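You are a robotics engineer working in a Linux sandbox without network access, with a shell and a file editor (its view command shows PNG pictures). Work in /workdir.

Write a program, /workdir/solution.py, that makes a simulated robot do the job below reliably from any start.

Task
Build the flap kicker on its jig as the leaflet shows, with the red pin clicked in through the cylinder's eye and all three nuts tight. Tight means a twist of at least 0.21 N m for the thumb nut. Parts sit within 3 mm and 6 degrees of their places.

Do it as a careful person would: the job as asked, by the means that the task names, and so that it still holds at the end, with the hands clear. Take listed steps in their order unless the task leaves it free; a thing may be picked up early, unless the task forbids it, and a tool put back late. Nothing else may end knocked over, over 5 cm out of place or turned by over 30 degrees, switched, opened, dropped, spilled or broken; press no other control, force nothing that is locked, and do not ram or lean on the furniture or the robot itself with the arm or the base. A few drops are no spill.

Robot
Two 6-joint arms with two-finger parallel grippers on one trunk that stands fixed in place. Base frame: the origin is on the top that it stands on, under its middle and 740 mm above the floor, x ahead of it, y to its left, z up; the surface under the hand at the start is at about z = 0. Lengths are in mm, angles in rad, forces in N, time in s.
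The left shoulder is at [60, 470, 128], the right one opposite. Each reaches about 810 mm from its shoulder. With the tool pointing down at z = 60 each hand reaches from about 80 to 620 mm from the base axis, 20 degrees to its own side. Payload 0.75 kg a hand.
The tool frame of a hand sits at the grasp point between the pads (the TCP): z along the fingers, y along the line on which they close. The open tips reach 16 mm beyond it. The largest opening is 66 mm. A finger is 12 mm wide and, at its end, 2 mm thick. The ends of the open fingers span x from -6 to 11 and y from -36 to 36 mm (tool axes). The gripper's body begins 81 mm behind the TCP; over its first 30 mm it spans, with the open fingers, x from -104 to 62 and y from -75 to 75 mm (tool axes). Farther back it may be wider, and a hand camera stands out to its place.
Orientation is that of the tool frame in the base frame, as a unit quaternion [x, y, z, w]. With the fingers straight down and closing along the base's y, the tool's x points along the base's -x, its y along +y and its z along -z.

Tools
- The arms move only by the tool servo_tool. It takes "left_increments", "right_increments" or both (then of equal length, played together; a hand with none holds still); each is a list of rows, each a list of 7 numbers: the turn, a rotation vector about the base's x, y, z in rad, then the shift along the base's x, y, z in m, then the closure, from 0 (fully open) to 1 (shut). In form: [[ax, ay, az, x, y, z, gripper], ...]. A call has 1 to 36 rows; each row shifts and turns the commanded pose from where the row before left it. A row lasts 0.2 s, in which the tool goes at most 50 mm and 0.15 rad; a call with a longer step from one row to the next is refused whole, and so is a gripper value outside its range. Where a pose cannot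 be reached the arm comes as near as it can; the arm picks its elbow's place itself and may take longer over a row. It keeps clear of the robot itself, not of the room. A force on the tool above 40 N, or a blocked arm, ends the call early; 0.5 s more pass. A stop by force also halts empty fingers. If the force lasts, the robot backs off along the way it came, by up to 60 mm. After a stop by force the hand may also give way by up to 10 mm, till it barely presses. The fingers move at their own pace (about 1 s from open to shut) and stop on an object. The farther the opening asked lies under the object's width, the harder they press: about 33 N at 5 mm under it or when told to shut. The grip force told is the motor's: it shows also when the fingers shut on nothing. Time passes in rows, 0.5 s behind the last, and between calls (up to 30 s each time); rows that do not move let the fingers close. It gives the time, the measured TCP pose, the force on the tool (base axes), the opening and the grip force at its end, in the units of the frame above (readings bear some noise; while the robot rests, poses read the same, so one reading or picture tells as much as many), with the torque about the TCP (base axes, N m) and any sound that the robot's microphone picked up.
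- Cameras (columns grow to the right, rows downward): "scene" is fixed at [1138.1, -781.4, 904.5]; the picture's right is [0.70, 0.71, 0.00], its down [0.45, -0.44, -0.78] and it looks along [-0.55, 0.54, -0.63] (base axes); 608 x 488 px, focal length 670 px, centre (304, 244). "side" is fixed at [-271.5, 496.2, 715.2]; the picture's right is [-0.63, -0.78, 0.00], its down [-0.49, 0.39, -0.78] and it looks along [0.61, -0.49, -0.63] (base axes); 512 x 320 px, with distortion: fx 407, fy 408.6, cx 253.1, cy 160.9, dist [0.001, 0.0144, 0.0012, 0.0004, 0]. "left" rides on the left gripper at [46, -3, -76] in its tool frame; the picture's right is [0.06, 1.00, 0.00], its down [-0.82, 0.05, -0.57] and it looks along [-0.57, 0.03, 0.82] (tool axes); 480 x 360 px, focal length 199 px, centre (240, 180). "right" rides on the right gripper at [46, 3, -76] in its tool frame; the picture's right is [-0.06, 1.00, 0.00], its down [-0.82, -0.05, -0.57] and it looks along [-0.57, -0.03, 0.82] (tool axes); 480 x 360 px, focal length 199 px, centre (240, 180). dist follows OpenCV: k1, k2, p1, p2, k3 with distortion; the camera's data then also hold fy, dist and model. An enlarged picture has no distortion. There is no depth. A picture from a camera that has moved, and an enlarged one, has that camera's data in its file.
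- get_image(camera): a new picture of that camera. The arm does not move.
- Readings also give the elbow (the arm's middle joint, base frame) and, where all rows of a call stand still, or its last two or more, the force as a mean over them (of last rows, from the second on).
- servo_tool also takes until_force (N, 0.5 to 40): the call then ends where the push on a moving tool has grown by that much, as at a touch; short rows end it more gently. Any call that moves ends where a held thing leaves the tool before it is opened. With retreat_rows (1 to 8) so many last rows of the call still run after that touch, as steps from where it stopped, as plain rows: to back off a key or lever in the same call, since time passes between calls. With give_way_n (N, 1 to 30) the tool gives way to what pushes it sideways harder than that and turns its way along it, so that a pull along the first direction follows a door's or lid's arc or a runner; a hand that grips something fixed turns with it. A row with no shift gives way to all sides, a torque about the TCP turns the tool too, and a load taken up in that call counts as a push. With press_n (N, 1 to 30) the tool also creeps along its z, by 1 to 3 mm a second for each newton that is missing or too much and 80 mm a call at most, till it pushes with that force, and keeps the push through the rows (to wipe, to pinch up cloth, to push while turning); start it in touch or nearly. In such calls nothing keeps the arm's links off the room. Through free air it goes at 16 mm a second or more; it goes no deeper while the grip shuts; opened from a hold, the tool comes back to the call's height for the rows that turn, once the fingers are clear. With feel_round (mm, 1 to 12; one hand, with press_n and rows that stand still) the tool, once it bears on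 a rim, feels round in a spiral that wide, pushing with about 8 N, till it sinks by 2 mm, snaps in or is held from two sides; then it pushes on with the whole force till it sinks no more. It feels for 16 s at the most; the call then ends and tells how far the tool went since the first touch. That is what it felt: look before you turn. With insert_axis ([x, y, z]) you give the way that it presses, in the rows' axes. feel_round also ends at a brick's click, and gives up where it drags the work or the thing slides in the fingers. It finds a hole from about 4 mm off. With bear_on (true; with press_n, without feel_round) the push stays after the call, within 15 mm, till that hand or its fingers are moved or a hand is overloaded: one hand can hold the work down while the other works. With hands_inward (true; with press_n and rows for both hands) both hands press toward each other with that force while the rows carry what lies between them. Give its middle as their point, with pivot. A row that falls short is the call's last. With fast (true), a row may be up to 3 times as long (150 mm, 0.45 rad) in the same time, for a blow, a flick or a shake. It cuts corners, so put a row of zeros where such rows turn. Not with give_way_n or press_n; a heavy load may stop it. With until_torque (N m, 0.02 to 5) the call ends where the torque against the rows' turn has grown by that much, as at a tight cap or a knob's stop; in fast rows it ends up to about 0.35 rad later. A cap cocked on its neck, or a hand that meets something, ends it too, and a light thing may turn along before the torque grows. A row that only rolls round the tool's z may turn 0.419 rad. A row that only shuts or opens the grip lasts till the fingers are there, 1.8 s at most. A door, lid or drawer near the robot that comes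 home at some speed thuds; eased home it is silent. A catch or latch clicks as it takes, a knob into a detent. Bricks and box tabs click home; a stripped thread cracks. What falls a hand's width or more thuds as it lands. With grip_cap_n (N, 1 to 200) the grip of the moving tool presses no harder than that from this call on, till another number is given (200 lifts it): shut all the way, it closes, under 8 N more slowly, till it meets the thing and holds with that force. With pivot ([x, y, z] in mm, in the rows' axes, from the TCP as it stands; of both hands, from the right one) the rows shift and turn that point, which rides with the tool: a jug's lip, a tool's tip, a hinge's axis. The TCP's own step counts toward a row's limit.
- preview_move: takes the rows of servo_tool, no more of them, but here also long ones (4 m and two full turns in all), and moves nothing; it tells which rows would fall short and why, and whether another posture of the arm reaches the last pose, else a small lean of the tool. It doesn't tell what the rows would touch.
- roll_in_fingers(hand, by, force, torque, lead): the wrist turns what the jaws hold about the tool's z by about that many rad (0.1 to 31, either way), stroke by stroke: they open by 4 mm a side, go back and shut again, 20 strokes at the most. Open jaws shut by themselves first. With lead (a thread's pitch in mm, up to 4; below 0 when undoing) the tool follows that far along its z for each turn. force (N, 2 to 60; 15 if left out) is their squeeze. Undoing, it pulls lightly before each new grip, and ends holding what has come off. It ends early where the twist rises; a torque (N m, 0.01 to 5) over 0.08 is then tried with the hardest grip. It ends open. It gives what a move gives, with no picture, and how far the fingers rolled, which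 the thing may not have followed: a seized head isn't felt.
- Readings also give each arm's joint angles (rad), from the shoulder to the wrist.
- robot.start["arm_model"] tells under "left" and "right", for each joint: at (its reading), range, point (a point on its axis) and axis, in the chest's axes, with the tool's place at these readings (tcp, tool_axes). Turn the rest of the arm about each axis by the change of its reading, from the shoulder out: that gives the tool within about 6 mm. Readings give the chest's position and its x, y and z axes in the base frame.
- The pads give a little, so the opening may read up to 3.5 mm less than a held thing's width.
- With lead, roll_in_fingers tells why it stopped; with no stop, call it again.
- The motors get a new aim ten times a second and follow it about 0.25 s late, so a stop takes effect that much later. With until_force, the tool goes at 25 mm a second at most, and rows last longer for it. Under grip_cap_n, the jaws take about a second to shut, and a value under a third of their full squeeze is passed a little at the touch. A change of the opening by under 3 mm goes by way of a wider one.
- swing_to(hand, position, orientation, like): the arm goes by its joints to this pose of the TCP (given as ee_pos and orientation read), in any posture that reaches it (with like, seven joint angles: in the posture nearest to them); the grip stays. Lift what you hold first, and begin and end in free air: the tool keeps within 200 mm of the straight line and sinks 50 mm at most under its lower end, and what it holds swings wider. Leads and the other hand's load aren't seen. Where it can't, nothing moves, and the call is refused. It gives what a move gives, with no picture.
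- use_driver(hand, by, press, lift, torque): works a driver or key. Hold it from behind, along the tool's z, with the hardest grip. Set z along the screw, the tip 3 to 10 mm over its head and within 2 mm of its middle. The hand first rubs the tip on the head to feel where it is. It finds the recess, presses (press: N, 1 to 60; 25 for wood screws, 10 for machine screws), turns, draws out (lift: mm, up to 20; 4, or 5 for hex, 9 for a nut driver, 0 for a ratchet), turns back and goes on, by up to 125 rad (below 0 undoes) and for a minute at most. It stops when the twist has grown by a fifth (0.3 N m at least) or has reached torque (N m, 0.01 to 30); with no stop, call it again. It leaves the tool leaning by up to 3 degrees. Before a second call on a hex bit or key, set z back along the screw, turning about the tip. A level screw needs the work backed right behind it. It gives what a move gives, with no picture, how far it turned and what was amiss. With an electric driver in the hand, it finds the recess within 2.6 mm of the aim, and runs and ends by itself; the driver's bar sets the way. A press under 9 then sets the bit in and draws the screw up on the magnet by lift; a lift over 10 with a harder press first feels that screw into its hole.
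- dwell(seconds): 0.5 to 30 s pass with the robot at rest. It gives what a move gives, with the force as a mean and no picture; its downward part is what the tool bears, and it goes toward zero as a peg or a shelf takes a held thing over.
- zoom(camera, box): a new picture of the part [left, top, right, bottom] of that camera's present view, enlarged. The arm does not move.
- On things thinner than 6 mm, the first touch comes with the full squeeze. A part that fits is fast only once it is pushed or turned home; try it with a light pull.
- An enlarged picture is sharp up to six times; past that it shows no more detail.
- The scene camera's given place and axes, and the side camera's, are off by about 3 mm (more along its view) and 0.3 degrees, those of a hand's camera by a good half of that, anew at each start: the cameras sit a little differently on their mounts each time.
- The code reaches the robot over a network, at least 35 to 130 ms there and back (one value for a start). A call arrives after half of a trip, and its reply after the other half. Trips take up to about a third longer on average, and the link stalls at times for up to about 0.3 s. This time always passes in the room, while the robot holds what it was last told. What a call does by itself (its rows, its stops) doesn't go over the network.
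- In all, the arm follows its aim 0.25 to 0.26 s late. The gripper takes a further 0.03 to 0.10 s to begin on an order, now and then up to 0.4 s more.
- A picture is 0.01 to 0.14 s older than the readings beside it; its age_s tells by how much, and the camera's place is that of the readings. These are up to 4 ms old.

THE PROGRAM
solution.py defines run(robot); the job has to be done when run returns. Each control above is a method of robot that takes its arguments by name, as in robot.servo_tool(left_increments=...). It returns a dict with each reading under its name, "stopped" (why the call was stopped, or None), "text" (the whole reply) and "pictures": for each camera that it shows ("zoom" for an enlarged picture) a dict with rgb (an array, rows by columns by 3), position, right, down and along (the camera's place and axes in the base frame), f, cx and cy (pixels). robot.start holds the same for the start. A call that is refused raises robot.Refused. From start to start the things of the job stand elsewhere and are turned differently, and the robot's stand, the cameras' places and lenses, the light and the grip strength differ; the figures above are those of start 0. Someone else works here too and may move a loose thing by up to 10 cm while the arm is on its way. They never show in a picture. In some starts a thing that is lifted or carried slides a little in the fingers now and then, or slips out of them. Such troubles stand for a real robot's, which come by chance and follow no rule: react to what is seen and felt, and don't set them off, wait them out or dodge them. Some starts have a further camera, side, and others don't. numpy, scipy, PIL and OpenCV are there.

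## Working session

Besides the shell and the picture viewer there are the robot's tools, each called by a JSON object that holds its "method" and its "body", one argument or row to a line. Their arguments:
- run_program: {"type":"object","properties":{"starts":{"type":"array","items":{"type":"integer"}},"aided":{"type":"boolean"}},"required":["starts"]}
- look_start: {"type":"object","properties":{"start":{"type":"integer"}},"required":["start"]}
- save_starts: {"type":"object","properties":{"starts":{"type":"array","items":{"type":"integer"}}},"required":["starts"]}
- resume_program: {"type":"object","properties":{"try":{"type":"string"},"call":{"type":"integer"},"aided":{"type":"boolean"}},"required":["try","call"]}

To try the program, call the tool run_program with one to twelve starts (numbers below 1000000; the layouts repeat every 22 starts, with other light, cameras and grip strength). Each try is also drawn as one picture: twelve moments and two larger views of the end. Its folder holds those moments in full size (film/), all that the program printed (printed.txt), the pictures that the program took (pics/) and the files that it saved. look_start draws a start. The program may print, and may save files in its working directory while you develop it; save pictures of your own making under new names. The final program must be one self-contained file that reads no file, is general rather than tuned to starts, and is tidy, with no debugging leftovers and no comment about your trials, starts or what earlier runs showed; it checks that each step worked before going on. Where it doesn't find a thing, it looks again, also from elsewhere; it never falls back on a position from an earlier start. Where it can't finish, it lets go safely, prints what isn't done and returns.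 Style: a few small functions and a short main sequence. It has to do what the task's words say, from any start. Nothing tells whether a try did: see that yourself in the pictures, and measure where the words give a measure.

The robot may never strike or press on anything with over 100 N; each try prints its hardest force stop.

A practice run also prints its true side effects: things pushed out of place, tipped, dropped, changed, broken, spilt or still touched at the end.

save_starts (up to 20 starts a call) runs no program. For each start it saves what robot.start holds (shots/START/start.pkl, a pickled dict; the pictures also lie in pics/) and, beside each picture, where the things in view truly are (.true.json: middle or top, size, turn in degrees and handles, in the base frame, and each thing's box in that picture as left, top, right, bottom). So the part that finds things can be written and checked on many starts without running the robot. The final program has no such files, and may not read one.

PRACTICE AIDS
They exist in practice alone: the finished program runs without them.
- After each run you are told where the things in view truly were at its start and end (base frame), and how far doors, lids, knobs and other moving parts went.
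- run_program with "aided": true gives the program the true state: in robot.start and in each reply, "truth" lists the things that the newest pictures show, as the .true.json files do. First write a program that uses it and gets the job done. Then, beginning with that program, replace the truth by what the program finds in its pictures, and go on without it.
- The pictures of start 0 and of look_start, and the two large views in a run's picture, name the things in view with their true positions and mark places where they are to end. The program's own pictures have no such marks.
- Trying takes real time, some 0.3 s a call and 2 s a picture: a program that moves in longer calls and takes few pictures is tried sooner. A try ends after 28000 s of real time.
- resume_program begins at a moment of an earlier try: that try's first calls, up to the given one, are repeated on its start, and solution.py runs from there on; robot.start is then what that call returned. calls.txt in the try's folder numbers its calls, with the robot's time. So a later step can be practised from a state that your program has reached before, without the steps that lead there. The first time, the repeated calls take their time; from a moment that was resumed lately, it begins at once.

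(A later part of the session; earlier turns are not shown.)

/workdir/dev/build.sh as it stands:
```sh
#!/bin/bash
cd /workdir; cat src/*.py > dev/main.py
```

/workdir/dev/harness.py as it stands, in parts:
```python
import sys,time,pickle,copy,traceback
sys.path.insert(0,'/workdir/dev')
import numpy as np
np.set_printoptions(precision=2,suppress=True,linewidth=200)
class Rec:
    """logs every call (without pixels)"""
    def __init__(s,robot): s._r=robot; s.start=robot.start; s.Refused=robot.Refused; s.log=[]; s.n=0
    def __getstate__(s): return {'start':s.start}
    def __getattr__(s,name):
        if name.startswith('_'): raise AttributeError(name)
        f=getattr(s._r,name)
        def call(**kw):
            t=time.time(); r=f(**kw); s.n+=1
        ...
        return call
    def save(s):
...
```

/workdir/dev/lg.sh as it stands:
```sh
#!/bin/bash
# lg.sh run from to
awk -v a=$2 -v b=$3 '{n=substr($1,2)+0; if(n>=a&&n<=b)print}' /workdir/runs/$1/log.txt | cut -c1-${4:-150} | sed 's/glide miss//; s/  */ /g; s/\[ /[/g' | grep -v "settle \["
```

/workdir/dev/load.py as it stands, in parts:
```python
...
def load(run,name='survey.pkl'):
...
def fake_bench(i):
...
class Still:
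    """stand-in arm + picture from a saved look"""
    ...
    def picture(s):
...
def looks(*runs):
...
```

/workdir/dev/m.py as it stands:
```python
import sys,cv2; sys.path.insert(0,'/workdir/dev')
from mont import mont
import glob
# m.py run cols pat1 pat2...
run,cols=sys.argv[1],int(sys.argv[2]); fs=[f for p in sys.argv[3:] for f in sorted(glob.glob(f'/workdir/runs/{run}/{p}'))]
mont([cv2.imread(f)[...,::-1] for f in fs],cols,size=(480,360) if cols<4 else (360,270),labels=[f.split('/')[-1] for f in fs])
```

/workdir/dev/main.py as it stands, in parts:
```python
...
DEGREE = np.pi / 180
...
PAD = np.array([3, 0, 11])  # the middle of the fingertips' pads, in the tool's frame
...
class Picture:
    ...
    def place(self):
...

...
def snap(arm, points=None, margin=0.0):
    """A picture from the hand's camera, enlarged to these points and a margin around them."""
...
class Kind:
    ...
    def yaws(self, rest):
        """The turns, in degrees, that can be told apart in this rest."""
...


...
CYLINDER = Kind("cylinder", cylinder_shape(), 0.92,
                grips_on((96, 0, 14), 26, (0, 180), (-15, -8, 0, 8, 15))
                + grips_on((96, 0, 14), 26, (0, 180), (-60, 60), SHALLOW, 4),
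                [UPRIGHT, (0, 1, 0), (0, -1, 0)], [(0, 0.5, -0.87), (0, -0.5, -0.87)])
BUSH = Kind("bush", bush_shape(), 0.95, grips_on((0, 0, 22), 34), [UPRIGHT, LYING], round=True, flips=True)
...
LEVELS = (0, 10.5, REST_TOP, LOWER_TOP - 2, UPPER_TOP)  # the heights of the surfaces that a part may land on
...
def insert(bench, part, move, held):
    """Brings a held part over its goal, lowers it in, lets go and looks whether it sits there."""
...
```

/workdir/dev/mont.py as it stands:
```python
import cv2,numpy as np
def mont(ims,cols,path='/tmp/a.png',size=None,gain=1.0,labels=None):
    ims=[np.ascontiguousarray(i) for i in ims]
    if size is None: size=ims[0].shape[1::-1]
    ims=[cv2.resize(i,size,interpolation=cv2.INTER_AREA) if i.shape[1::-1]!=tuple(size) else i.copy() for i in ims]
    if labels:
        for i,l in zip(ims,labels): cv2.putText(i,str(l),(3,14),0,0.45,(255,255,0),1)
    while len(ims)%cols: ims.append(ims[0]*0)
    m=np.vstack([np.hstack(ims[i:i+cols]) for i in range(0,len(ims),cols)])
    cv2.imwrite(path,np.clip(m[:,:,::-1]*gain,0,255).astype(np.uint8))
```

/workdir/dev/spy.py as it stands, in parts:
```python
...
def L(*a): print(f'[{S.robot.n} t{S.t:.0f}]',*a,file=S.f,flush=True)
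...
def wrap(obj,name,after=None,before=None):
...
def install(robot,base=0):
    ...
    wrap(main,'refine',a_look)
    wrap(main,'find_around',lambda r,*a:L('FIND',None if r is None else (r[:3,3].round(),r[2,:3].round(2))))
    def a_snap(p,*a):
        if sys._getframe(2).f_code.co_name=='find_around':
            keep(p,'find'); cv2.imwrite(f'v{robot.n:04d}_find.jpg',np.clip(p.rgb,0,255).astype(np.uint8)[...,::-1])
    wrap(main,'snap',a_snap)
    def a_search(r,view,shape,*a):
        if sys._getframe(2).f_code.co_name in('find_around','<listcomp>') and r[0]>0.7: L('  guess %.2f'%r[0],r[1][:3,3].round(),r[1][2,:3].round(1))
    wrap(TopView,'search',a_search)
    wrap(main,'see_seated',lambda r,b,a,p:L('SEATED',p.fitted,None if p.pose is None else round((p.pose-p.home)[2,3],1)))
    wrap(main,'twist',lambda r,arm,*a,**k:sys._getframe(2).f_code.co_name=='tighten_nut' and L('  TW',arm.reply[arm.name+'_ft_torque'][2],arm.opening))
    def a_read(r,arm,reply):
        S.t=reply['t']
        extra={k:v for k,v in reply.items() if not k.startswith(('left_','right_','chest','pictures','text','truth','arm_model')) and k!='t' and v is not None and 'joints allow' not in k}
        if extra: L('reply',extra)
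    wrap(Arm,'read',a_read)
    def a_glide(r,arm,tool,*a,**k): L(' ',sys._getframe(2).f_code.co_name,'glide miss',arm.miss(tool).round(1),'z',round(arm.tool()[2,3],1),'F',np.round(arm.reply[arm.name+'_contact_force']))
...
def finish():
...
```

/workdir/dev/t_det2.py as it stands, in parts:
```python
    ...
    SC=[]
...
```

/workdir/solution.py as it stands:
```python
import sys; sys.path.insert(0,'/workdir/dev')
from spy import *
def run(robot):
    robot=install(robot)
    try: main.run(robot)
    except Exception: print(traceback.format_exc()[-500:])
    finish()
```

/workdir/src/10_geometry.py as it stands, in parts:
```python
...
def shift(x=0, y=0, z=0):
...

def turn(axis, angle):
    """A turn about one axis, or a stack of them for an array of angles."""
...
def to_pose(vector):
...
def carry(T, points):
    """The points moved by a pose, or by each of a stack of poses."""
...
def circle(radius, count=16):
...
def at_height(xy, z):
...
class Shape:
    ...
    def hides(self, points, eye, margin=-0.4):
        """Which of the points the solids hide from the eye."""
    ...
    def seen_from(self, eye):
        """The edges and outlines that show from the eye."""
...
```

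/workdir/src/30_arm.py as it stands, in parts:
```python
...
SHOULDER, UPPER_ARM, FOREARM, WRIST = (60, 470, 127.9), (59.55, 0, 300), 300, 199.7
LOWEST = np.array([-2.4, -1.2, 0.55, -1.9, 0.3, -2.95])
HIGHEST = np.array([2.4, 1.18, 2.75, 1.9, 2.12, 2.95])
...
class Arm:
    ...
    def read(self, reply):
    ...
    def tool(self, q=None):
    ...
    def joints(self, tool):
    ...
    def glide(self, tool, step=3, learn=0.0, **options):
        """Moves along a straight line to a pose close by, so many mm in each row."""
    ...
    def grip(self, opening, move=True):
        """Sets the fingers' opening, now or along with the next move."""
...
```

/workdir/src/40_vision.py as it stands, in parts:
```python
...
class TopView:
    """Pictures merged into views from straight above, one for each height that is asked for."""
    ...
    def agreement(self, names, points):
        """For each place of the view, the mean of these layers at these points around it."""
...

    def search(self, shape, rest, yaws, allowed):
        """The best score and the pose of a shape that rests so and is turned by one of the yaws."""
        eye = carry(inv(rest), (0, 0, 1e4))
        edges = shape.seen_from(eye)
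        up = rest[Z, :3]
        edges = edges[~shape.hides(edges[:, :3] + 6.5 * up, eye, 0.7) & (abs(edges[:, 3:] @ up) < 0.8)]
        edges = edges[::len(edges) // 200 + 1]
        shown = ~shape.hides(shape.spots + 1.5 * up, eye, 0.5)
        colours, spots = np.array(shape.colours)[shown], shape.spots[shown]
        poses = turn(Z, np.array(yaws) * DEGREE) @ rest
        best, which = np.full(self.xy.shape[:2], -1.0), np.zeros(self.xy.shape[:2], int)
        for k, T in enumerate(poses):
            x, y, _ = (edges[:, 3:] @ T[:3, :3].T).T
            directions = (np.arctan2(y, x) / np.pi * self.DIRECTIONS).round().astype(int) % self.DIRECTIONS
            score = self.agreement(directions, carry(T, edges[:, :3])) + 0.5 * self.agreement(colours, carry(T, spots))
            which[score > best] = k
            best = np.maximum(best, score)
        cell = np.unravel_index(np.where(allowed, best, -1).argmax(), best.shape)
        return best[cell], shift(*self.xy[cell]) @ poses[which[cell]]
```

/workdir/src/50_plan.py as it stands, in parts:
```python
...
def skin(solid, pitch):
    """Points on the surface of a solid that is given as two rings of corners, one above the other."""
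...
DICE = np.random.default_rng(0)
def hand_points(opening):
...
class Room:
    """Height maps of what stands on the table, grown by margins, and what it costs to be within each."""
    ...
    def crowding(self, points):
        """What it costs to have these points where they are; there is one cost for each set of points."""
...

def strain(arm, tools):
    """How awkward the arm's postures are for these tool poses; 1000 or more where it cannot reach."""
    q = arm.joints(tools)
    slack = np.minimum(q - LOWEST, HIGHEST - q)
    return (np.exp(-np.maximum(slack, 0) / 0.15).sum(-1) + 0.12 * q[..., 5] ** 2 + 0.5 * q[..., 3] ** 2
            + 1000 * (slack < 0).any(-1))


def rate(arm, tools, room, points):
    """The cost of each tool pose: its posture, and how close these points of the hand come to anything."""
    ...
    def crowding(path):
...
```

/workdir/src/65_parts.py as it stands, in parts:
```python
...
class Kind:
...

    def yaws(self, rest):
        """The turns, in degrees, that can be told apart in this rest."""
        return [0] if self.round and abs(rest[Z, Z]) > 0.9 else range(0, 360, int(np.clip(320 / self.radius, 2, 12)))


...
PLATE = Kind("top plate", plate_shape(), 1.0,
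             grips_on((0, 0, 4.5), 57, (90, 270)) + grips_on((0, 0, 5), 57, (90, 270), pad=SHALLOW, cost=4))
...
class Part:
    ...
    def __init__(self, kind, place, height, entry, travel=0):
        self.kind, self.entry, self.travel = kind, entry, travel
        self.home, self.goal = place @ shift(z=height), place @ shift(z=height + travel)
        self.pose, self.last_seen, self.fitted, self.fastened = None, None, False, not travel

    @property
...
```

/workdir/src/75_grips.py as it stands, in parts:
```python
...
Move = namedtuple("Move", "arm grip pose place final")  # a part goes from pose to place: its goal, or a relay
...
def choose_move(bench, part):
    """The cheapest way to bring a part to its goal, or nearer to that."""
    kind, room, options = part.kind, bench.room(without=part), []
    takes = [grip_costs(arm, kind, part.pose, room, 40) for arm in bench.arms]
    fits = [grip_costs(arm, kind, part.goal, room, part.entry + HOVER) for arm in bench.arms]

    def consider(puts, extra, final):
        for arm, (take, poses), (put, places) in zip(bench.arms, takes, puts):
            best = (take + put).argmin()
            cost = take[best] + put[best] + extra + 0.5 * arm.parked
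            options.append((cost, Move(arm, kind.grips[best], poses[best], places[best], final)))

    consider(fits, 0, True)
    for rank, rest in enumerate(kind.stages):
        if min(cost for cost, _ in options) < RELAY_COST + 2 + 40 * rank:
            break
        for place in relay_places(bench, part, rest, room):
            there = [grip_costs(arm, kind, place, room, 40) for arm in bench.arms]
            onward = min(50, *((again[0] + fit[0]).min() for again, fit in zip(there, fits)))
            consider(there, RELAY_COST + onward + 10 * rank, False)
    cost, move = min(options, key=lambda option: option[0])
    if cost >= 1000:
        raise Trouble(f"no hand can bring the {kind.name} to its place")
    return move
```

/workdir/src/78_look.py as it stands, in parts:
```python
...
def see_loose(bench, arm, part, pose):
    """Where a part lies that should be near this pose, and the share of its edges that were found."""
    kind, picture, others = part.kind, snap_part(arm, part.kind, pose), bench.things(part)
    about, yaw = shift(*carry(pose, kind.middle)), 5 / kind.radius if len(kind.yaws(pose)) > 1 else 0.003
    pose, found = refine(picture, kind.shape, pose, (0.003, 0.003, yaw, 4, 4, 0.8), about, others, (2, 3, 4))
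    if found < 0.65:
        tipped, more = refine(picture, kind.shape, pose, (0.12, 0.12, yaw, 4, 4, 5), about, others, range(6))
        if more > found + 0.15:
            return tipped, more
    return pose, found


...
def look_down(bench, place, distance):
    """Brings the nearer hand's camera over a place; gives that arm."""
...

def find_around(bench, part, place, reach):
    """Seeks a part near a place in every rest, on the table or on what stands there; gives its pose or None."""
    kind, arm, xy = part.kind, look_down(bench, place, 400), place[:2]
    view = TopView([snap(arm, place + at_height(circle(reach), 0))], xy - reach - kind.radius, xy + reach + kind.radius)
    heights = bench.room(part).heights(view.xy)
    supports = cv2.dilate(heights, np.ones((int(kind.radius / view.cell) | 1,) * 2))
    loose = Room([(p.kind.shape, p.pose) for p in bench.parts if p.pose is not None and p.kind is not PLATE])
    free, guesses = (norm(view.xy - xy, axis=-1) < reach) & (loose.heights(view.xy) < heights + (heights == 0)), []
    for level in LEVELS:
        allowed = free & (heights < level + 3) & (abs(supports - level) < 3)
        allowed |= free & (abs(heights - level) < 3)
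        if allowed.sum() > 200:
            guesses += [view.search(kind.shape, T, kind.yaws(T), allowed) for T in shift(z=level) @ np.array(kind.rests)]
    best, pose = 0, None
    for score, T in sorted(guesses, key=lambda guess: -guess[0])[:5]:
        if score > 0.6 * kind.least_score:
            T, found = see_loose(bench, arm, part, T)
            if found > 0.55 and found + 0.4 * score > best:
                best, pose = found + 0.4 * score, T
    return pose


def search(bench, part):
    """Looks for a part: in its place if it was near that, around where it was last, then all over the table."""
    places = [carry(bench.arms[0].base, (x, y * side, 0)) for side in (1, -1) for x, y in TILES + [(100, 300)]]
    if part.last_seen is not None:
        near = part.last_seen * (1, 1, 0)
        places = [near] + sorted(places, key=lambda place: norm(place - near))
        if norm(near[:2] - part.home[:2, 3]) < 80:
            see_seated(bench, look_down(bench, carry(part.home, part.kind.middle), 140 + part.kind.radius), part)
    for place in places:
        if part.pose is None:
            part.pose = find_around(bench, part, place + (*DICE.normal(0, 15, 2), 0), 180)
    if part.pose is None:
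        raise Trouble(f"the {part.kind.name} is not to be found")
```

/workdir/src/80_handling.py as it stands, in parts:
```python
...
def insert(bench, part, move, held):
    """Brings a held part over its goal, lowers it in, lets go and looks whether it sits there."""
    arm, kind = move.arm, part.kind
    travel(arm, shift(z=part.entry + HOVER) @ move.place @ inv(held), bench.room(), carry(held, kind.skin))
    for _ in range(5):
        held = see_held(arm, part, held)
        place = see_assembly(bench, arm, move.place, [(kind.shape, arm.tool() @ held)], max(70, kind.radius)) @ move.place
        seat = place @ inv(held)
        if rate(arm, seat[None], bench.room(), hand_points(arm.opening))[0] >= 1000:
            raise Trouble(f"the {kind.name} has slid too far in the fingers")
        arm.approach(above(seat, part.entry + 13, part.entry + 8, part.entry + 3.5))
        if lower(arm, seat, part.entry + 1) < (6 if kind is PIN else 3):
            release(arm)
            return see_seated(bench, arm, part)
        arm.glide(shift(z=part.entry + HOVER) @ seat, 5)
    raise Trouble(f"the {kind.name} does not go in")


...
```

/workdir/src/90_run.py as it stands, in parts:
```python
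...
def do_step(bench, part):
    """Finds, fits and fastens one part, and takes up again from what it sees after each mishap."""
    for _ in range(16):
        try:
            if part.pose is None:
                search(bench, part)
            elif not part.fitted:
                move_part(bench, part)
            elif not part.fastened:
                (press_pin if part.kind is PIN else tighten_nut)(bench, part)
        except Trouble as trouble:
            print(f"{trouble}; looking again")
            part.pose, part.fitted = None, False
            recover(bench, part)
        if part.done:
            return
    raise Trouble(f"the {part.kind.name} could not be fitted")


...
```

```bash
cd /workdir; dev/lg.sh 023_start11 40 64 | head -30; echo; dev/lg.sh 023_start10 40 90 | grep -v approach | head -70
```

```text
[46 t90] CHECKPOINT 0
[46 t90] MOVE bush right w 34 tilt 35 35 [121. -332. 0.] [52. 122. 23.] True
[50 t126] see_loose found 0.98 rot [-0.04 -0.02 0. ] xyz [0.43 0.79 0.95]
[51 t127] approach [0.6 0.5 -0. ] z 49.8 F [10. 4. -2.]
[52 t129] approach [0.3 -0.3 -0. ] z 37.6 F [8. 4. -2.]
[53 t130] approach [-0.5 0.3 0.5] z 30.8 F [9. 4. -2.]
[54 t132] grip 0 -> 33.5 25.3
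[58 t144] see_held found 1.00 rot [0.15 -1.08 0.1 ] xyz [-0.23 0.1 0.01]
[59 t144] see_assembly found 0.99 rot [0.06 0.03 0.02] xyz [0.69 -0.47 -0.06]
[59 t144] TROUBLE the bush has slid too far in the fingers
[63 t158] put_back [2.1 0. 1.7] z 55.1 F [-0. -1. 0.]
[64 t159] put_back [1.6 -0.3 0.5] z 50.8 F [0. -0. 1.]

[46 t89] CHECKPOINT 0
[46 t89] MOVE bush right w 34 tilt 35 35 [228. -255. 0.] [52. 122. 23.] True
[50 t128] see_loose found 0.96 rot [0.03 -0.07 0. ] xyz [-0.03 0.25 1.07]
[54 t134] grip 0 -> 32.9 32.4
[55 t136] TROUBLE the bush slipped out
[56 t137] reply {'stopped': 'stopped in row 2 (right hand): the held thing left the tool; the commanded pose is now the measured one', 'stopped in row
[56 t137] TROUBLE the right arm was stopped: stopped in row 2 (right hand): the held thing left the tool; the commanded pose is now the measured one
[57 t138] grip 12.1 -> 12.2 0.0
[61 t144] guess 0.82 [207. -230. 0.] [0. 0. 1.]
[61 t144] guess 1.04 [189. -242. 17.] [-1. 0. 0.]
[62 t144] see_loose found 0.37 rot [0. -0. -1.09] xyz [-0.61 0.87 0.07]
[62 t144] see_loose found 0.54 rot [3.84 -5.52 -1.49] xyz [0.41 0.15 1.76]
[63 t144] see_loose found 0.39 rot [0.01 0.02 -0. ] xyz [-0.99 1.25 -0.06]
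[63 t144] see_loose found 0.44 rot [6.45 0.49 -0.03] xyz [-0. 0.31 -1.99]
[63 t144] FIND None
[65 t149] guess 0.80 [207. -229. 0.] [0. 0. 1.]
[65 t149] guess 1.06 [188. -242. 17.] [-1. 0. 0.]
[66 t149] see_loose found 0.56 rot [0. -0.01 -2.33] xyz [-1.35 -0.28 0. ]
[66 t149] see_loose found 0.62 rot [-0.42 -6.25 -0.26] xyz [0.43 0.21 0.67]
[67 t149] see_loose found 0.45 rot [0.02 -0. -0. ] xyz [-1.34 -0.22 -0.04]
[67 t149] see_loose found 0.42 rot [1.44 0.77 -0.01] xyz [-0.25 0.03 0.42]
[67 t149] FIND (array([186., -241., 17.]), array([-1., -0., 0.]))
[67 t149] MOVE bush right w 34 tilt 38 55 [219. -219. 17.] [52. 122. 23.] True
[70 t165] see_loose found 0.37 rot [0. -0. -19.17] xyz [0.66 0.75 0.27]
[70 t165] see_loose found 0.41 rot [-0.07 0.02 -14.98] xyz [0.38 1.38 -0.66]
[70 t165] TROUBLE the bush is not where it was
[71 t167] grip 66 -> 66.0 0.0
[75 t173] guess 0.82 [204. -230. 0.] [0. 0. 1.]
[75 t173] guess 0.96 [184. -237. 17.] [-1. 0. 0.]
[76 t173] see_loose found 0.37 rot [0.01 -0.01 0.93] xyz [1.19 -0.53 -0.03]
[76 t173] see_loose found 0.69 rot [6.04 -7.86 -2.9 ] xyz [-0.18 0.43 -3.35]
[77 t173] see_loose found 0.38 rot [-0.01 -0. -0. ] xyz [-2.63 0.26 0.17]
[77 t173] see_loose found 0.40 rot [2.09 1.32 0. ] xyz [0.68 -0.32 -0.42]
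[78 t173] see_loose found 0.25 rot [0.01 0.01 0. ] xyz [-0.8 2.99 -0.03]
[78 t173] see_loose found 0.31 rot [2.48 -0.84 -0. ] xyz [-0.48 -2.1 1.44]
[78 t173] FIND (array([185., -237., 10.]), array([-0.99, 0.01, 0.17]))
[78 t173] TROUBLE no hand can bring the bush to its place
[79 t180] grip 66 -> 66.0 0.1
[83 t184] guess 0.79 [202. -223. 0.] [0. 0. 1.]
[83 t184] guess 0.99 [183. -238. 17.] [-1. 0. 0.]
[84 t184] see_loose found 0.43 rot [-0.01 0.01 -1.56] xyz [1.9 1.27 -0.02]
[84 t184] see_loose found 0.65 rot [3.15 -4.58 -0.6 ] xyz [-0.47 -0.32 -2.65]
[85 t184] see_loose found 0.35 rot [0.03 0.02 -0. ] xyz [-0.26 -1.03 0.04]
[85 t184] see_loose found 0.43 rot [-6.89 2.71 0.16] xyz [-0.82 -0.55 -1.76]
[86 t184] see_loose found 0.27 rot [-0. 0. 0.] xyz [-1.04 5.12 -0.03]
[86 t184] see_loose found 0.28 rot [5.92 4.84 -0.29] xyz [-0.39 0.29 -0.51]
[86 t184] FIND (array([184., -236., 12.]), array([-1. , 0. , 0.1]))
[86 t184] TROUBLE no hand can bring the bush to its place
[87 t191] grip 66 -> 66.0 0.0
```

```bash
cd /workdir; python dev/m.py 023_start10 3 'v0061_find*' 'v0062_see_loose.jpg' 'v0066_see_loose.jpg' 'v0070_see_loose.jpg' 'v0070_see_loose2.jpg' 'v0050*'
```

```text
(no output)
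```

View /tmp/a.png

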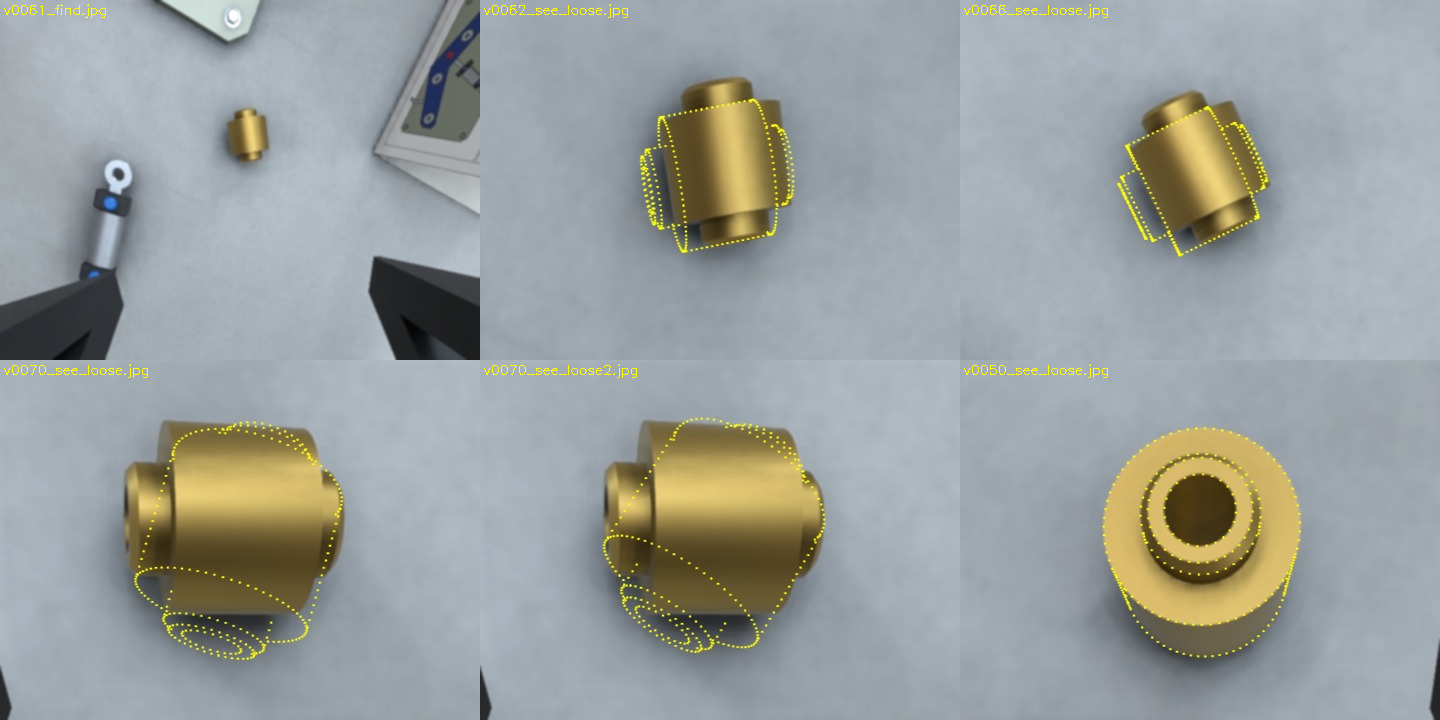

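```bash
cd /workdir; grep -h -B1 -A0 "held thing\|slipped\|not where" runs/023_start[5689]/log.txt | grep -v "^--" | cut -c1-100; grep -h "FIND\|guess" runs/023_start[5689]/log.txt | cut -c1-100; grep -h "MOVE" runs/023_start*/log.txt | grep False | cut -c1-110; for r in runs/023_start[4-9]; do grep -h " TW " $r/log.txt | awk '{printf "%s ",$4}'; echo; done
```

```text
[197 t336]   grip 0 -> 58.1 33.0
[198 t339] reply {'stopped': 'stopped in row 5 (left hand): the held thing left the tool; the comman
[198 t339] TROUBLE the left arm was stopped: stopped in row 5 (left hand): the held thing left the t
[212 t370]   grip 0 -> 58.0 33.0
[213 t372] reply {'stopped': 'stopped in row 5 (left hand): the held thing left the tool; the comman
[213 t372] TROUBLE the left arm was stopped: stopped in row 5 (left hand): the held thing left the t
[147 t266] see_loose found 0.15 rot [-10.11   2.32  -0.05] xyz [-0.14 -2.2  -0.96]
[147 t266] TROUBLE the flap finger is not where it was
[149 t268] see_loose found 0.07 rot [-2.    1.83  0.26] xyz [-5.68 -0.12  0.74]
[149 t268] TROUBLE the flap finger is not where it was
[203 t346]   guess 1.27 [114. 204.  10.] [0. 0. 1.]
[203 t346]   guess 1.33 [114. 205.  18.] [0. 0. 1.]
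[203 t346]   guess 1.06 [112. 204.  28.] [0. 0. 1.]
[206 t346] FIND (array([111., 206.,  17.]), array([-0., -0.,  1.]))
[218 t379]   guess 1.28 [112. 204.  10.] [0. 0. 1.]
[218 t379]   guess 1.36 [112. 204.  18.] [0. 0. 1.]
[218 t379]   guess 0.94 [111. 202.  28.] [0. 0. 1.]
[221 t379] FIND (array([109., 206.,  17.]), array([-0., -0.,  1.]))
[152 t274]   guess 1.31 [ 251. -386.    0.] [0. 0. 1.]
[152 t274]   guess 0.84 [ 260. -386.    9.] [ 0. -1.  0.]
[152 t274]   guess 0.86 [ 182. -389.   22.] [-0.9  0.4 -0. ]
[152 t274]   guess 0.90 [ 186. -362.   22.] [1. 0. 0.]
[152 t274]   guess 1.11 [ 251. -386.   25.] [-0.  0. -1.]
[152 t274]   guess 0.82 [ 334. -227.   10.] [0. 0. 1.]
[152 t274]   guess 0.77 [ 342. -225.   19.] [ 0. -1.  0.]
[152 t274]   guess 0.79 [ 319. -179.   33.] [-0.9  0.4 -0. ]
[152 t274]   guess 0.77 [ 327. -248.   32.] [1. 0. 0.]
[152 t274]   guess 0.76 [ 332. -143.   36.] [-0.  0. -1.]
[152 t274]   guess 0.79 [ 340. -245.   18.] [0. 0. 1.]
[152 t274]   guess 0.77 [ 302. -227.   27.] [ 0. -1.  0.]
[152 t274]   guess 0.71 [ 318. -202.   40.] [-0.9  0.4 -0. ]
[152 t274]   guess 0.77 [ 314. -216.   40.] [1. 0. 0.]
[152 t274]   guess 0.77 [ 317. -246.   43.] [-0.  0. -1.]
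[152 t274]   guess 0.84 [ 319. -253.   28.] [0. 0. 1.]
[152 t274]   guess 0.80 [ 317. -242.   37.] [ 0. -1.  0.]
[152 t274]   guess 0.82 [ 324. -214.   50.] [-0.9  0.4 -0. ]
[152 t274]   guess 0.82 [ 308. -242.   50.] [1. 0. 0.]
[152 t274]   guess 0.73 [ 320. -234.   53.] [-0.  0. -1.]
[152 t274]   guess 0.72 [ 317. -229.   86.] [-0.9  0.4 -0. ]
[152 t274]   guess 0.74 [ 320. -242.   86.] [1. 0. 0.]
[157 t274] FIND (array([ 249., -386.,   -0.]), array([-0., -0.,  1.]))
[154 t276]   guess 1.39 [ 221. -160.    0.] [0. 0. 1.]
[154 t276]   guess 0.89 [ 235. -192.    9.] [ 0. -1.  0.]
[154 t276]   guess 0.85 [ 226. -203.   22.] [-0.9  0.4 -0. ]
[154 t276]   guess 0.89 [ 239. -157.   22.] [1. 0. 0.]
[154 t276]   guess 1.17 [ 221. -160.   25.] [-0.  0. -1.]
[154 t276]   guess 0.83 [165. -63.  10.] [0. 0. 1.]
[154 t276]   guess 0.85 [160. -31.  19.] [ 0. -1.  0.]
[154 t276]   guess 0.81 [ 186. -164.   33.] [-0.9  0.4 -0. ]
[154 t276]   guess 0.89 [323.  34.  32.] [1. 0. 0.]
[154 t276]   guess 0.87 [  75. -161.   36.] [-0.  0. -1.]
[154 t276]   guess 0.78 [ 171. -152.   18.] [0. 0. 1.]
[154 t276]   guess 0.85 [ 152. -145.   27.] [ 0. -1.  0.]
[154 t276]   guess 0.88 [308. -78.  40.] [-0.9  0.4 -0. ]
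[154 t276]   guess 0.85 [330.  30.  40.] [1. 0. 0.]
[154 t276]   guess 0.81 [307. -77.  43.] [-0.  0. -1.]
[154 t276]   guess 0.82 [319.  30.  28.] [0. 0. 1.]
[154 t276]   guess 0.80 [ 331. -112.   37.] [ 0. -1.  0.]
[154 t276]   guess 0.80 [337. -95.  50.] [-0.9  0.4 -0. ]
[154 t276]   guess 0.79 [128. -63.  50.] [1. 0. 0.]
[154 t276]   guess 0.79 [332.  14.  53.] [-0.  0. -1.]
[154 t276]   guess 0.76 [ 346. -106.   64.] [0. 0. 1.]
[154 t276]   guess 0.80 [ 322. -101.   73.] [ 0. -1.  0.]
[154 t276]   guess 0.71 [ 358. -105.   86.] [-0.9  0.4 -0. ]
[154 t276]   guess 0.78 [ 368. -120.   86.] [1. 0. 0.]
[154 t276]   guess 0.76 [ 346. -105.   89.] [-0.  0. -1.]
[159 t276] FIND (array([ 220., -163.,   -1.]), array([-0.,  0.,  1.]))
[249 t490] MOVE bush right w 34 tilt 17 60 [ 185. -236.   13.] [-156.  -91.    0.] False
[258 t508] MOVE bush right w 34 tilt 17 60 [ 186. -236.   12.] [-156.  -91.    0.] False
[229 t376] MOVE pin left w 18 tilt 3 3 [292. 304.   9.] [301. 301.   9.] False
0.26 0.32 0.29 0.35 0.45 0.35 0.37 0.61 0.36 0.18 0.26 0.36 0.49 
0.33 0.27 0.19 0.31 0.48 0.43 0.43 0.48 0.54 
0.38 0.55 0.16 0.18 0.37 0.45 0.27 0.27 0.34 0.44 0.51 
0.43 0.35 0.35 0.36 0.42 0.45 0.61 0.21 0.39 0.52 
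0.46 0.46 0.38 0.52 
0.28 0.13 0.32 0.42 0.49 0.46 0.34 0.52 
```

```bash
cd /workdir; cat > dev/ed.py <<'E'
def sub(p,a,b):
    p='/workdir/src/'+p; s=open(p).read(); assert s.count(a)==1,(p,a,s.count(a)); open(p,'w').write(s.replace(a,b))
def cut(p,a,b,new):
    p='/workdir/src/'+p; s=open(p).read(); i=s.index(a); j=s.index(b,i) if b else len(s); open(p,'w').write(s[:i]+new+s[j:])
E
python - <<'E'
exec(open('/workdir/dev/ed.py').read())
cut('40_vision.py','    def search(self',None,'''    def matches(self, shape, rest, yaws, allowed):
        """For each of the yaws: the best score and the pose of a shape that rests so."""
        edges, up = shape.seen_from(carry(inv(rest), (0, 0, 1e4))), rest[Z, :3]
        edges = edges[~shape.hides(edges[:, :3] + 6.5 * up, 1e4 * up, 0.7) & (abs(edges[:, 3:] @ up) < 0.8)]
        edges = edges[np.argsort(-edges[:, :3] @ up, kind="stable")]
        edges = edges[np.unique((carry(rest, edges[:, :3])[:, :2] / self.cell).round(), True, axis=0)[1]]
        edges = edges[::len(edges) // 200 + 1]
        shown = ~shape.hides(shape.spots + 1.5 * up, 1e4 * up, 0.5)
        colours, spots = np.array(shape.colours)[shown], shape.spots[shown]
        for T in turn(Z, np.array(yaws) * DEGREE) @ rest:
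            x, y, _ = (edges[:, 3:] @ T[:3, :3].T).T
            directions = (np.arctan2(y, x) / np.pi * self.DIRECTIONS).round().astype(int) % self.DIRECTIONS
            score = self.agreement(directions, carry(T, edges[:, :3])) + 0.5 * self.agreement(colours, carry(T, spots))
            cell = np.unravel_index(np.where(allowed, score, -1).argmax(), score.shape)
            yield score[cell], shift(*self.xy[cell]) @ T

    def search(self, *what):
        return max(self.matches(*what), key=lambda match: match[0])


''')
E
dev/build.sh; cat > /tmp/s.py <<'E'
exec(open('/workdir/dev/load.py').read())
for l in [l for l in looks('023_start10') if l['who']=='find'][:3]:
    p=Still(l).picture(); v=TopView([p],(150,-280),(260,-170)); k=BUSH
    print([(y,round(float(s),2)) for y,(s,T) in zip(k.yaws(k.rests[1]),v.matches(k.shape,k.rests[1],k.yaws(k.rests[1]),np.ones(v.xy.shape[:2],bool))) if y<180])
E
export OMP_NUM_THREADS=1; python /tmp/s.py;  python dev/t_det2.py 012_start2 012_start12
```

```text
[(0, 0.78), (12, 0.88), (24, 0.84), (36, 1.02), (48, 0.9), (60, 0.84), (72, 0.79), (84, 0.77), (96, 0.75), (108, 0.7), (120, 0.91), (132, 0.76), (144, 0.77), (156, 0.75), (168, 0.76)]
[(0, 0.78), (12, 0.88), (24, 0.84), (36, 0.98), (48, 0.88), (60, 0.83), (72, 0.81), (84, 0.73), (96, 0.7), (108, 0.69), (120, 0.84), (132, 0.74), (144, 0.72), (156, 0.7), (168, 0.75)]
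[(0, 0.84), (12, 0.87), (24, 0.92), (36, 0.93), (48, 0.91), (60, 0.86), (72, 0.82), (84, 0.77), (96, 0.76), (108, 0.78), (120, 0.81), (132, 0.76), (144, 0.71), (156, 0.69), (168, 0.82)]
012_start2 bus 1.1 sle 0.3 sle 1.6 rol 1.3 fla 1.1 cyl 1.3 top 2.7 pin 9.0 nut 3.8 nut 2.2 nut 5.5 scenery 3 [0.85, 1.35, 1.33, 1.12, 1.25, 1.35, 1.05, 1.36, 1.46, 1.39, 1.22, 1.4, 1.39] 34
012_start12 bus 1.7 sle 1.3 sle 0.5 rol 1.3 fla 1.4 cyl 0.9 top 2.1 pin 6.9 nut 1.0 nut 4.6 nut 1.2 scenery 3 [0.91, 1.25, 1.38, 1.11, 1.28, 1.32, 1.07, 1.36, 1.46, 1.45, 1.33, 1.42, 1.34] 31
```

```bash
cd /workdir; python - <<'E'
exec(open('/workdir/dev/ed.py').read())
cut('78_look.py','def find_around','def search','''def guesses_in(bench, part, picture, xy, reach):
    """The likeliest poses of a part near a place, in any rest, on the table or on what stands there, with scores."""
    kind, guesses, distinct = part.kind, [], []
    view = TopView([picture], xy - reach - kind.radius, xy + reach + kind.radius)
    heights = bench.room(part).heights(view.xy)
    supports = cv2.dilate(heights, np.ones((int(kind.radius / view.cell) | 1,) * 2))
    loose = Room([(p.kind.shape, p.pose) for p in bench.parts if p.pose is not None and p.kind is not PLATE])
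    free = (norm(view.xy - xy, axis=-1) < reach) & (loose.heights(view.xy) < np.maximum(heights, 1))
    for level in LEVELS:
        allowed = free & ((abs(heights - level) < 3) | (abs(supports - level) < 3))
        for rest in kind.rests if allowed.sum() > 200 else ():
            guesses += view.matches(kind.shape, shift(z=level) @ rest, kind.yaws(rest), allowed)
    for score, T in sorted(guesses, key=lambda guess: -guess[0]):
        if score > 0.7 * kind.least_score and all(kind.apart(T, other) > 0.4 * kind.radius for _, other in distinct):
            distinct.append((score, T))
        if len(distinct) == 10:
            break
    return distinct


def find_around(bench, part, place, reach=180):
    """Seeks a part near a place, and looks closely at each guess; gives its pose or None."""
    arm, best, pose = look_down(bench, place, 400), 0, None
    for score, T in guesses_in(bench, part, snap(arm, place + at_height(circle(reach), 0)), place[:2], reach):
        if best < 0.85 + 0.4 * score:
            T, found = see_loose(bench, arm, part, T)
            if found > 0.55 and found + 0.4 * score > best:
                best, pose = found + 0.4 * score, T
    return pose


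''')
sub('78_look.py','place + (*DICE.normal(0, 15, 2), 0), 180)','place + (*DICE.normal(0, 15, 2), 0))')
sub('78_look.py','        if more > found + 0.15:\n','        if more > found + 0.15 and carry(tipped, kind.skin)[:, Z].min() > -3:\n')
sub('65_parts.py','''    def yaws(self, rest):''','''    def apart(self, a, b):
        """How far two poses of such a part are from being the same."""
        points = self.skin[::len(self.skin) // 20]
        return norm(carry(a @ self.symmetries, points) - carry(b, points), axis=-1).max(1).min()

    def yaws(self, rest):''')
sub('30_arm.py','LOWEST = np.array([-2.4, -1.2, 0.55,','LOWEST = np.array([-2.4, -1.2, 0.65,')
sub('50_plan.py','''def strain(arm, tools):''','''def strain(arm, tools, leeway=0.0):''')
sub('50_plan.py','1000 * (slack < 0).any(-1))','1000 * (slack < -leeway).any(-1))')
sub('80_handling.py','''        if rate(arm, seat[None], bench.room(), hand_points(arm.opening))[0] >= 1000:
''','''        if strain(arm, seat, 0.12) + bench.room().crowding(carry(seat, hand_points(arm.opening))) >= 1000:
''')
sub('65_parts.py','''        self.pose, self.last_seen, self.fitted, self.fastened = None, None, False, not travel
''','''        self.pose, self.last_seen, self.fitted, self.fastened, self.mishaps = None, None, False, not travel, 0
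''')
cut('75_grips.py','    def consider','    consider(fits','''    def consider(puts, extra, final):
        for arm, (take, poses), (put, places) in zip(bench.arms, takes, puts):
            costs = take + put + whim * DICE.random(len(take))
            best = costs.argmin()
            cost = costs[best] + extra + 0.5 * arm.parked + whim * DICE.random()
            options.append((cost, Move(arm, kind.grips[best], poses[best], places[best], final)))

''')
sub('75_grips.py','''    """The cheapest way to bring a part to its goal, or nearer to that."""
    kind, room, options = part.kind, bench.room(without=part), []
''','''    """The cheapest way to bring a part to its goal, or nearer to that; repeated mishaps make it try other ways."""
    kind, room, options, whim = part.kind, bench.room(without=part), [], 2 * max(0, part.mishaps - 1)
''')
sub('90_run.py','part.pose, part.fitted = None, False\n','part.pose, part.fitted, part.mishaps = None, False, part.mishaps + 1\n')
E
dev/build.sh; cat dev/t_plan.py; cat > /tmp/s.py <<'E'
exec(open('/workdir/dev/load.py').read())
import cProfile,pstats
b=fake_bench(11); pr=cProfile.Profile(); pr.enable(); m=choose_move(b,b.parts[0]); pr.disable()
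pstats.Stats(pr).sort_stats('tottime').print_stats(8)
E
OMP_NUM_THREADS=1 python /tmp/s.py | cut -c1-140 | grep -v "^$"
```

```text
exec(open('/workdir/dev/load.py').read())
def tilt(T): return np.arccos(np.clip(-T[2,2],-1,1))*57.3
for i in map(int,sys.argv[1:]):
    b=fake_bench(i); s=f'{i}: '; t0=time.time()
    for p in b.parts:
        s+=p.kind.name.split()[-1][:3]+' '
        for k in range(4):
            try: arm,grip,pose,place,final=choose_move(b,p)
            except Trouble as e: s+='FAIL '; p.pose=p.goal; break
            room=b.room(p); H=p.kind.hands[grip.width]; w=grip.width; grip=grip.tool; c=rate(arm,np.array([pose@grip,place@grip]),room,H); s+=f"w{w:.0f}" if p.kind is FINGER else ""
            s+=f'{arm.name[0].upper()}{tilt(pose@grip):.0f}'+(f'>{tilt(place@grip):.0f}' if abs(tilt(place@grip)-tilt(pose@grip))>1 else '')+f'({c[0]:.0f},{c[1]:.0f})'
            for a in b.arms: a.parked=a is not arm
            p.pose=place
            if final: break
        s+=' '
    print(s,round(time.time()-t0),'s',flush=True)
         14201 function calls in 0.641 seconds
   Ordered by: internal time
   List reduced from 161 to 8 due to restriction <8>
   ncalls  tottime  percall  cumtime  percall filename:lineno(function)
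       91    0.122    0.001    0.123    0.001 /workdir/dev/main.py:56(carry)
      251    0.121    0.000    0.121    0.000 {built-in method numpy.array}
       20    0.106    0.005    0.210    0.010 /workdir/dev/main.py:786(crowding)
        5    0.073    0.015    0.073    0.015 {dilate}
      352    0.052    0.000    0.052    0.000 {method 'reduce' of 'numpy.ufunc' objects}
        1    0.045    0.045    0.258    0.258 /workdir/dev/main.py:764(__init__)
      231    0.019    0.000    0.019    0.000 {method 'astype' of 'numpy.ndarray' objects}
```

```bash
cd /workdir; export OMP_NUM_THREADS=1; (python dev/t_plan.py 0 1 2 3 4 5 6 7 8 9 > /tmp/p1 & python dev/t_plan.py 10 11 12 13 14 15 16 17 18 19 > /tmp/p2; wait); cat /tmp/p1 /tmp/p2 | sed 's/(\([0-2]\),\([0-2]\))//g'
```

```text
0: bus R10 sle R5 sle R0 rol R0 fin w8R0 cyl R0 pla L5 pin L28>55 nut L20 nut L10 nut L35(0,3)  7 s
1: bus R0 sle R5 sle R5 rol R5 fin w8R0 cyl R0 pla L10 pin L43>40 nut L25 nut R0 nut L5R0  9 s
2: bus R10 sle R0 sle R5 rol R5 fin w8R5 cyl R0 pla L5 pin L28>55 nut L10 nut L10 nut L35(0,3)  6 s
3: bus L5 sle L0 sle R0 rol R5 fin w18R10 cyl R13 pla L0 pin L43>40 nut L0 nut L5 nut L15  6 s
4: bus L5 sle R5 sle R0 rol R0 fin w8R5 cyl R0 pla L5 pin L3L43>40 nut L0 nut L15(3,1) nut R30  9 s
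5: bus R0 sle R5 sle R5 rol R0 fin w18R0 cyl R0 pla L10(3,1) pin L33>50 nut L0 nut R5 nut L10R0  10 s
6: bus L0 sle L0 sle R0 rol R5 fin w8R0 cyl R13 pla L0(7,1) pin L43>40 nut L0 nut L10 nut L15  6 s
7: bus R10 sle R5 sle R0 rol R0 fin w8R0 cyl R0 pla L5 pin L33>50 nut L0 nut L10 nut L35(0,3)  6 s
8: bus R10 sle R5 sle R0 rol R10 fin w8R0 cyl R0 pla L5(3,1) pin L33>50 nut L0 nut L15 nut L35(1,3)  6 s
9: bus L5 sle R15 sle R0 rol R5 fin w8R0 cyl R0 pla L5 pin L33>50 nut L0 nut L10 nut R30  6 s
10: bus R35(0,4) sle L5 sle R0 rol R10 fin w8R0 cyl R8 pla L0(6,1) pin L43>40 nut L5 nut L25 nut L15  6 s
11: bus R35(0,4) sle R25(0,3) sle R0 rol R0 fin w8R15(3,2) cyl L0(3,1) pla L0 pin R28>55 nut L15(3,1) nut L0 nut L15  6 s
12: bus R35(0,4) sle R25(0,3) sle R0 rol R0 fin w8L0(0,3) cyl R8 pla L0 pin L43>40 nut L5 nut L0 nut L15  6 s
13: bus R10 sle R5 sle R0 rol R5 fin w18R10(7,2) cyl R8 pla L5 pin R23>60 nut L20 nut L10 nut R30(3,1)  8 s
14: bus R10 sle R0 sle R0 rol R0 fin w8R20(1,3) cyl R0 pla L5 pin L43>40 nut L0 nut L10 nut L35(0,3)  6 s
15: bus R10 sle R0 sle R5 rol R0 fin w8R0 cyl R0 pla L5 pin L43>40 nut L0 nut L10 nut R5  6 s
16: bus R0 sle R0 sle R0 rol R5 fin w8R0 cyl R0 pla L10 pin L43>40 nut L0 nut L20 nut L5R0  10 s
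17: bus R10 sle R5 sle R5 rol R0 fin w8R5 cyl R0 pla L5 pin L43>40 nut L20 nut R0 nut L35(0,3)  7 s
18: bus R0 sle R0 sle R0 rol R0 fin w8R5 cyl R5 pla R20(3,2) pin L43>40 nut L10 nut L35 nut L0R0  9 s
19: bus R35(0,4) sle R25(0,3) sle R0 rol R0 fin w8R0 cyl R8 pla L0 pin L23>60 nut L0 nut L10 nut L15  6 s
```

```bash
cd /workdir; cat > dev/lab.py <<'E'
import sys; sys.path.insert(0,'/workdir/dev')
from spy import *
NAMES={'top plate':'cheek plate','cylinder':'air cylinder','bush':'pivot bush','flap finger':'flap finger','pin':'lock pin','roller':'nose roller','nut':'thumb nut','sleeve':'spacer sleeve'}
def run(robot):
    robot=install(robot)
    rng=np.random.default_rng(int(abs(robot.start['left_ee_pos'][0])*1000+abs(robot.start['right_ee_pos'][1])*77))
    lift=main.lift_clear; dropped=set()
    def drop(arm,part):
        lift(arm,part)
        if sys._getframe(1).f_code.co_name!='pick' or id(part) in dropped: return
        dropped.add(id(part)); bench=sys._getframe(1).f_locals['bench']; room=bench.room(); T=arm.tool(); c=shift(*carry(T,PAD))
        big=part.kind is PLATE
        for k in range(200):
            a=rng.uniform(0,2*np.pi); ang=rng.uniform(*((3,12) if big else (30,75) if k<150 else (5,30)))*DEGREE
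            if part.kind is CYLINDER:
                ax=(arm.took.pose[:3,0])*rng.choice([-1,1])+rng.normal(0,.15,3)
            else: ax=np.array([np.cos(a),np.sin(a),0])
            T2=c@to_pose([*(ang*ax),0,0,0])@inv(c)@T
            if rate(arm,T2[None],room,hand_points(66))[0]<1000 and abs(arm.joints(T2)-arm.q).max()<1.6: break
        else: return
        arm.glide(T2,8); L('DROP',part.kind.name,round(ang/DEGREE)); arm.grip(66); arm.glide(arm.tool()@shift(z=-30),10); arm.grip(0)
    main.lift_clear=drop
    def fake(bench,part): part.fastened=True
    main.tighten_nut=fake
    def a_search(r,bench,part):
        arm=next(a for a in bench.arms if not a.parked); tr=robot.get_image(camera=arm.name)['truth']; base=bench.arms[0].base
        L('TRUE',[(carry(base,np.array(t['centre'],float)).round(),t['yaw'],t.get('tilt')) for t in tr if t['name']==NAMES[part.kind.name]],'seen',carry(part.pose,part.kind.middle).round(),round(np.arccos(np.clip(part.pose[2,2],-1,1))/DEGREE))
    wrap(main,'search',a_search)
    main.print=lambda *a: L('PRINT',*a) if 'again' in str(a) else print(*a)
    try: main.run(robot)
    except Exception: print(traceback.format_exc()[-500:])
    finish()
E
sed -i "s/    wrap(TopView,'search',a_search)/    wrap(main,'guesses_in',lambda r,*a:L('  guesses',[round(float(s),2) for s,T in r]))/" dev/spy.py; cp dev/lab.py solution.py
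```

```text
(no output)
```

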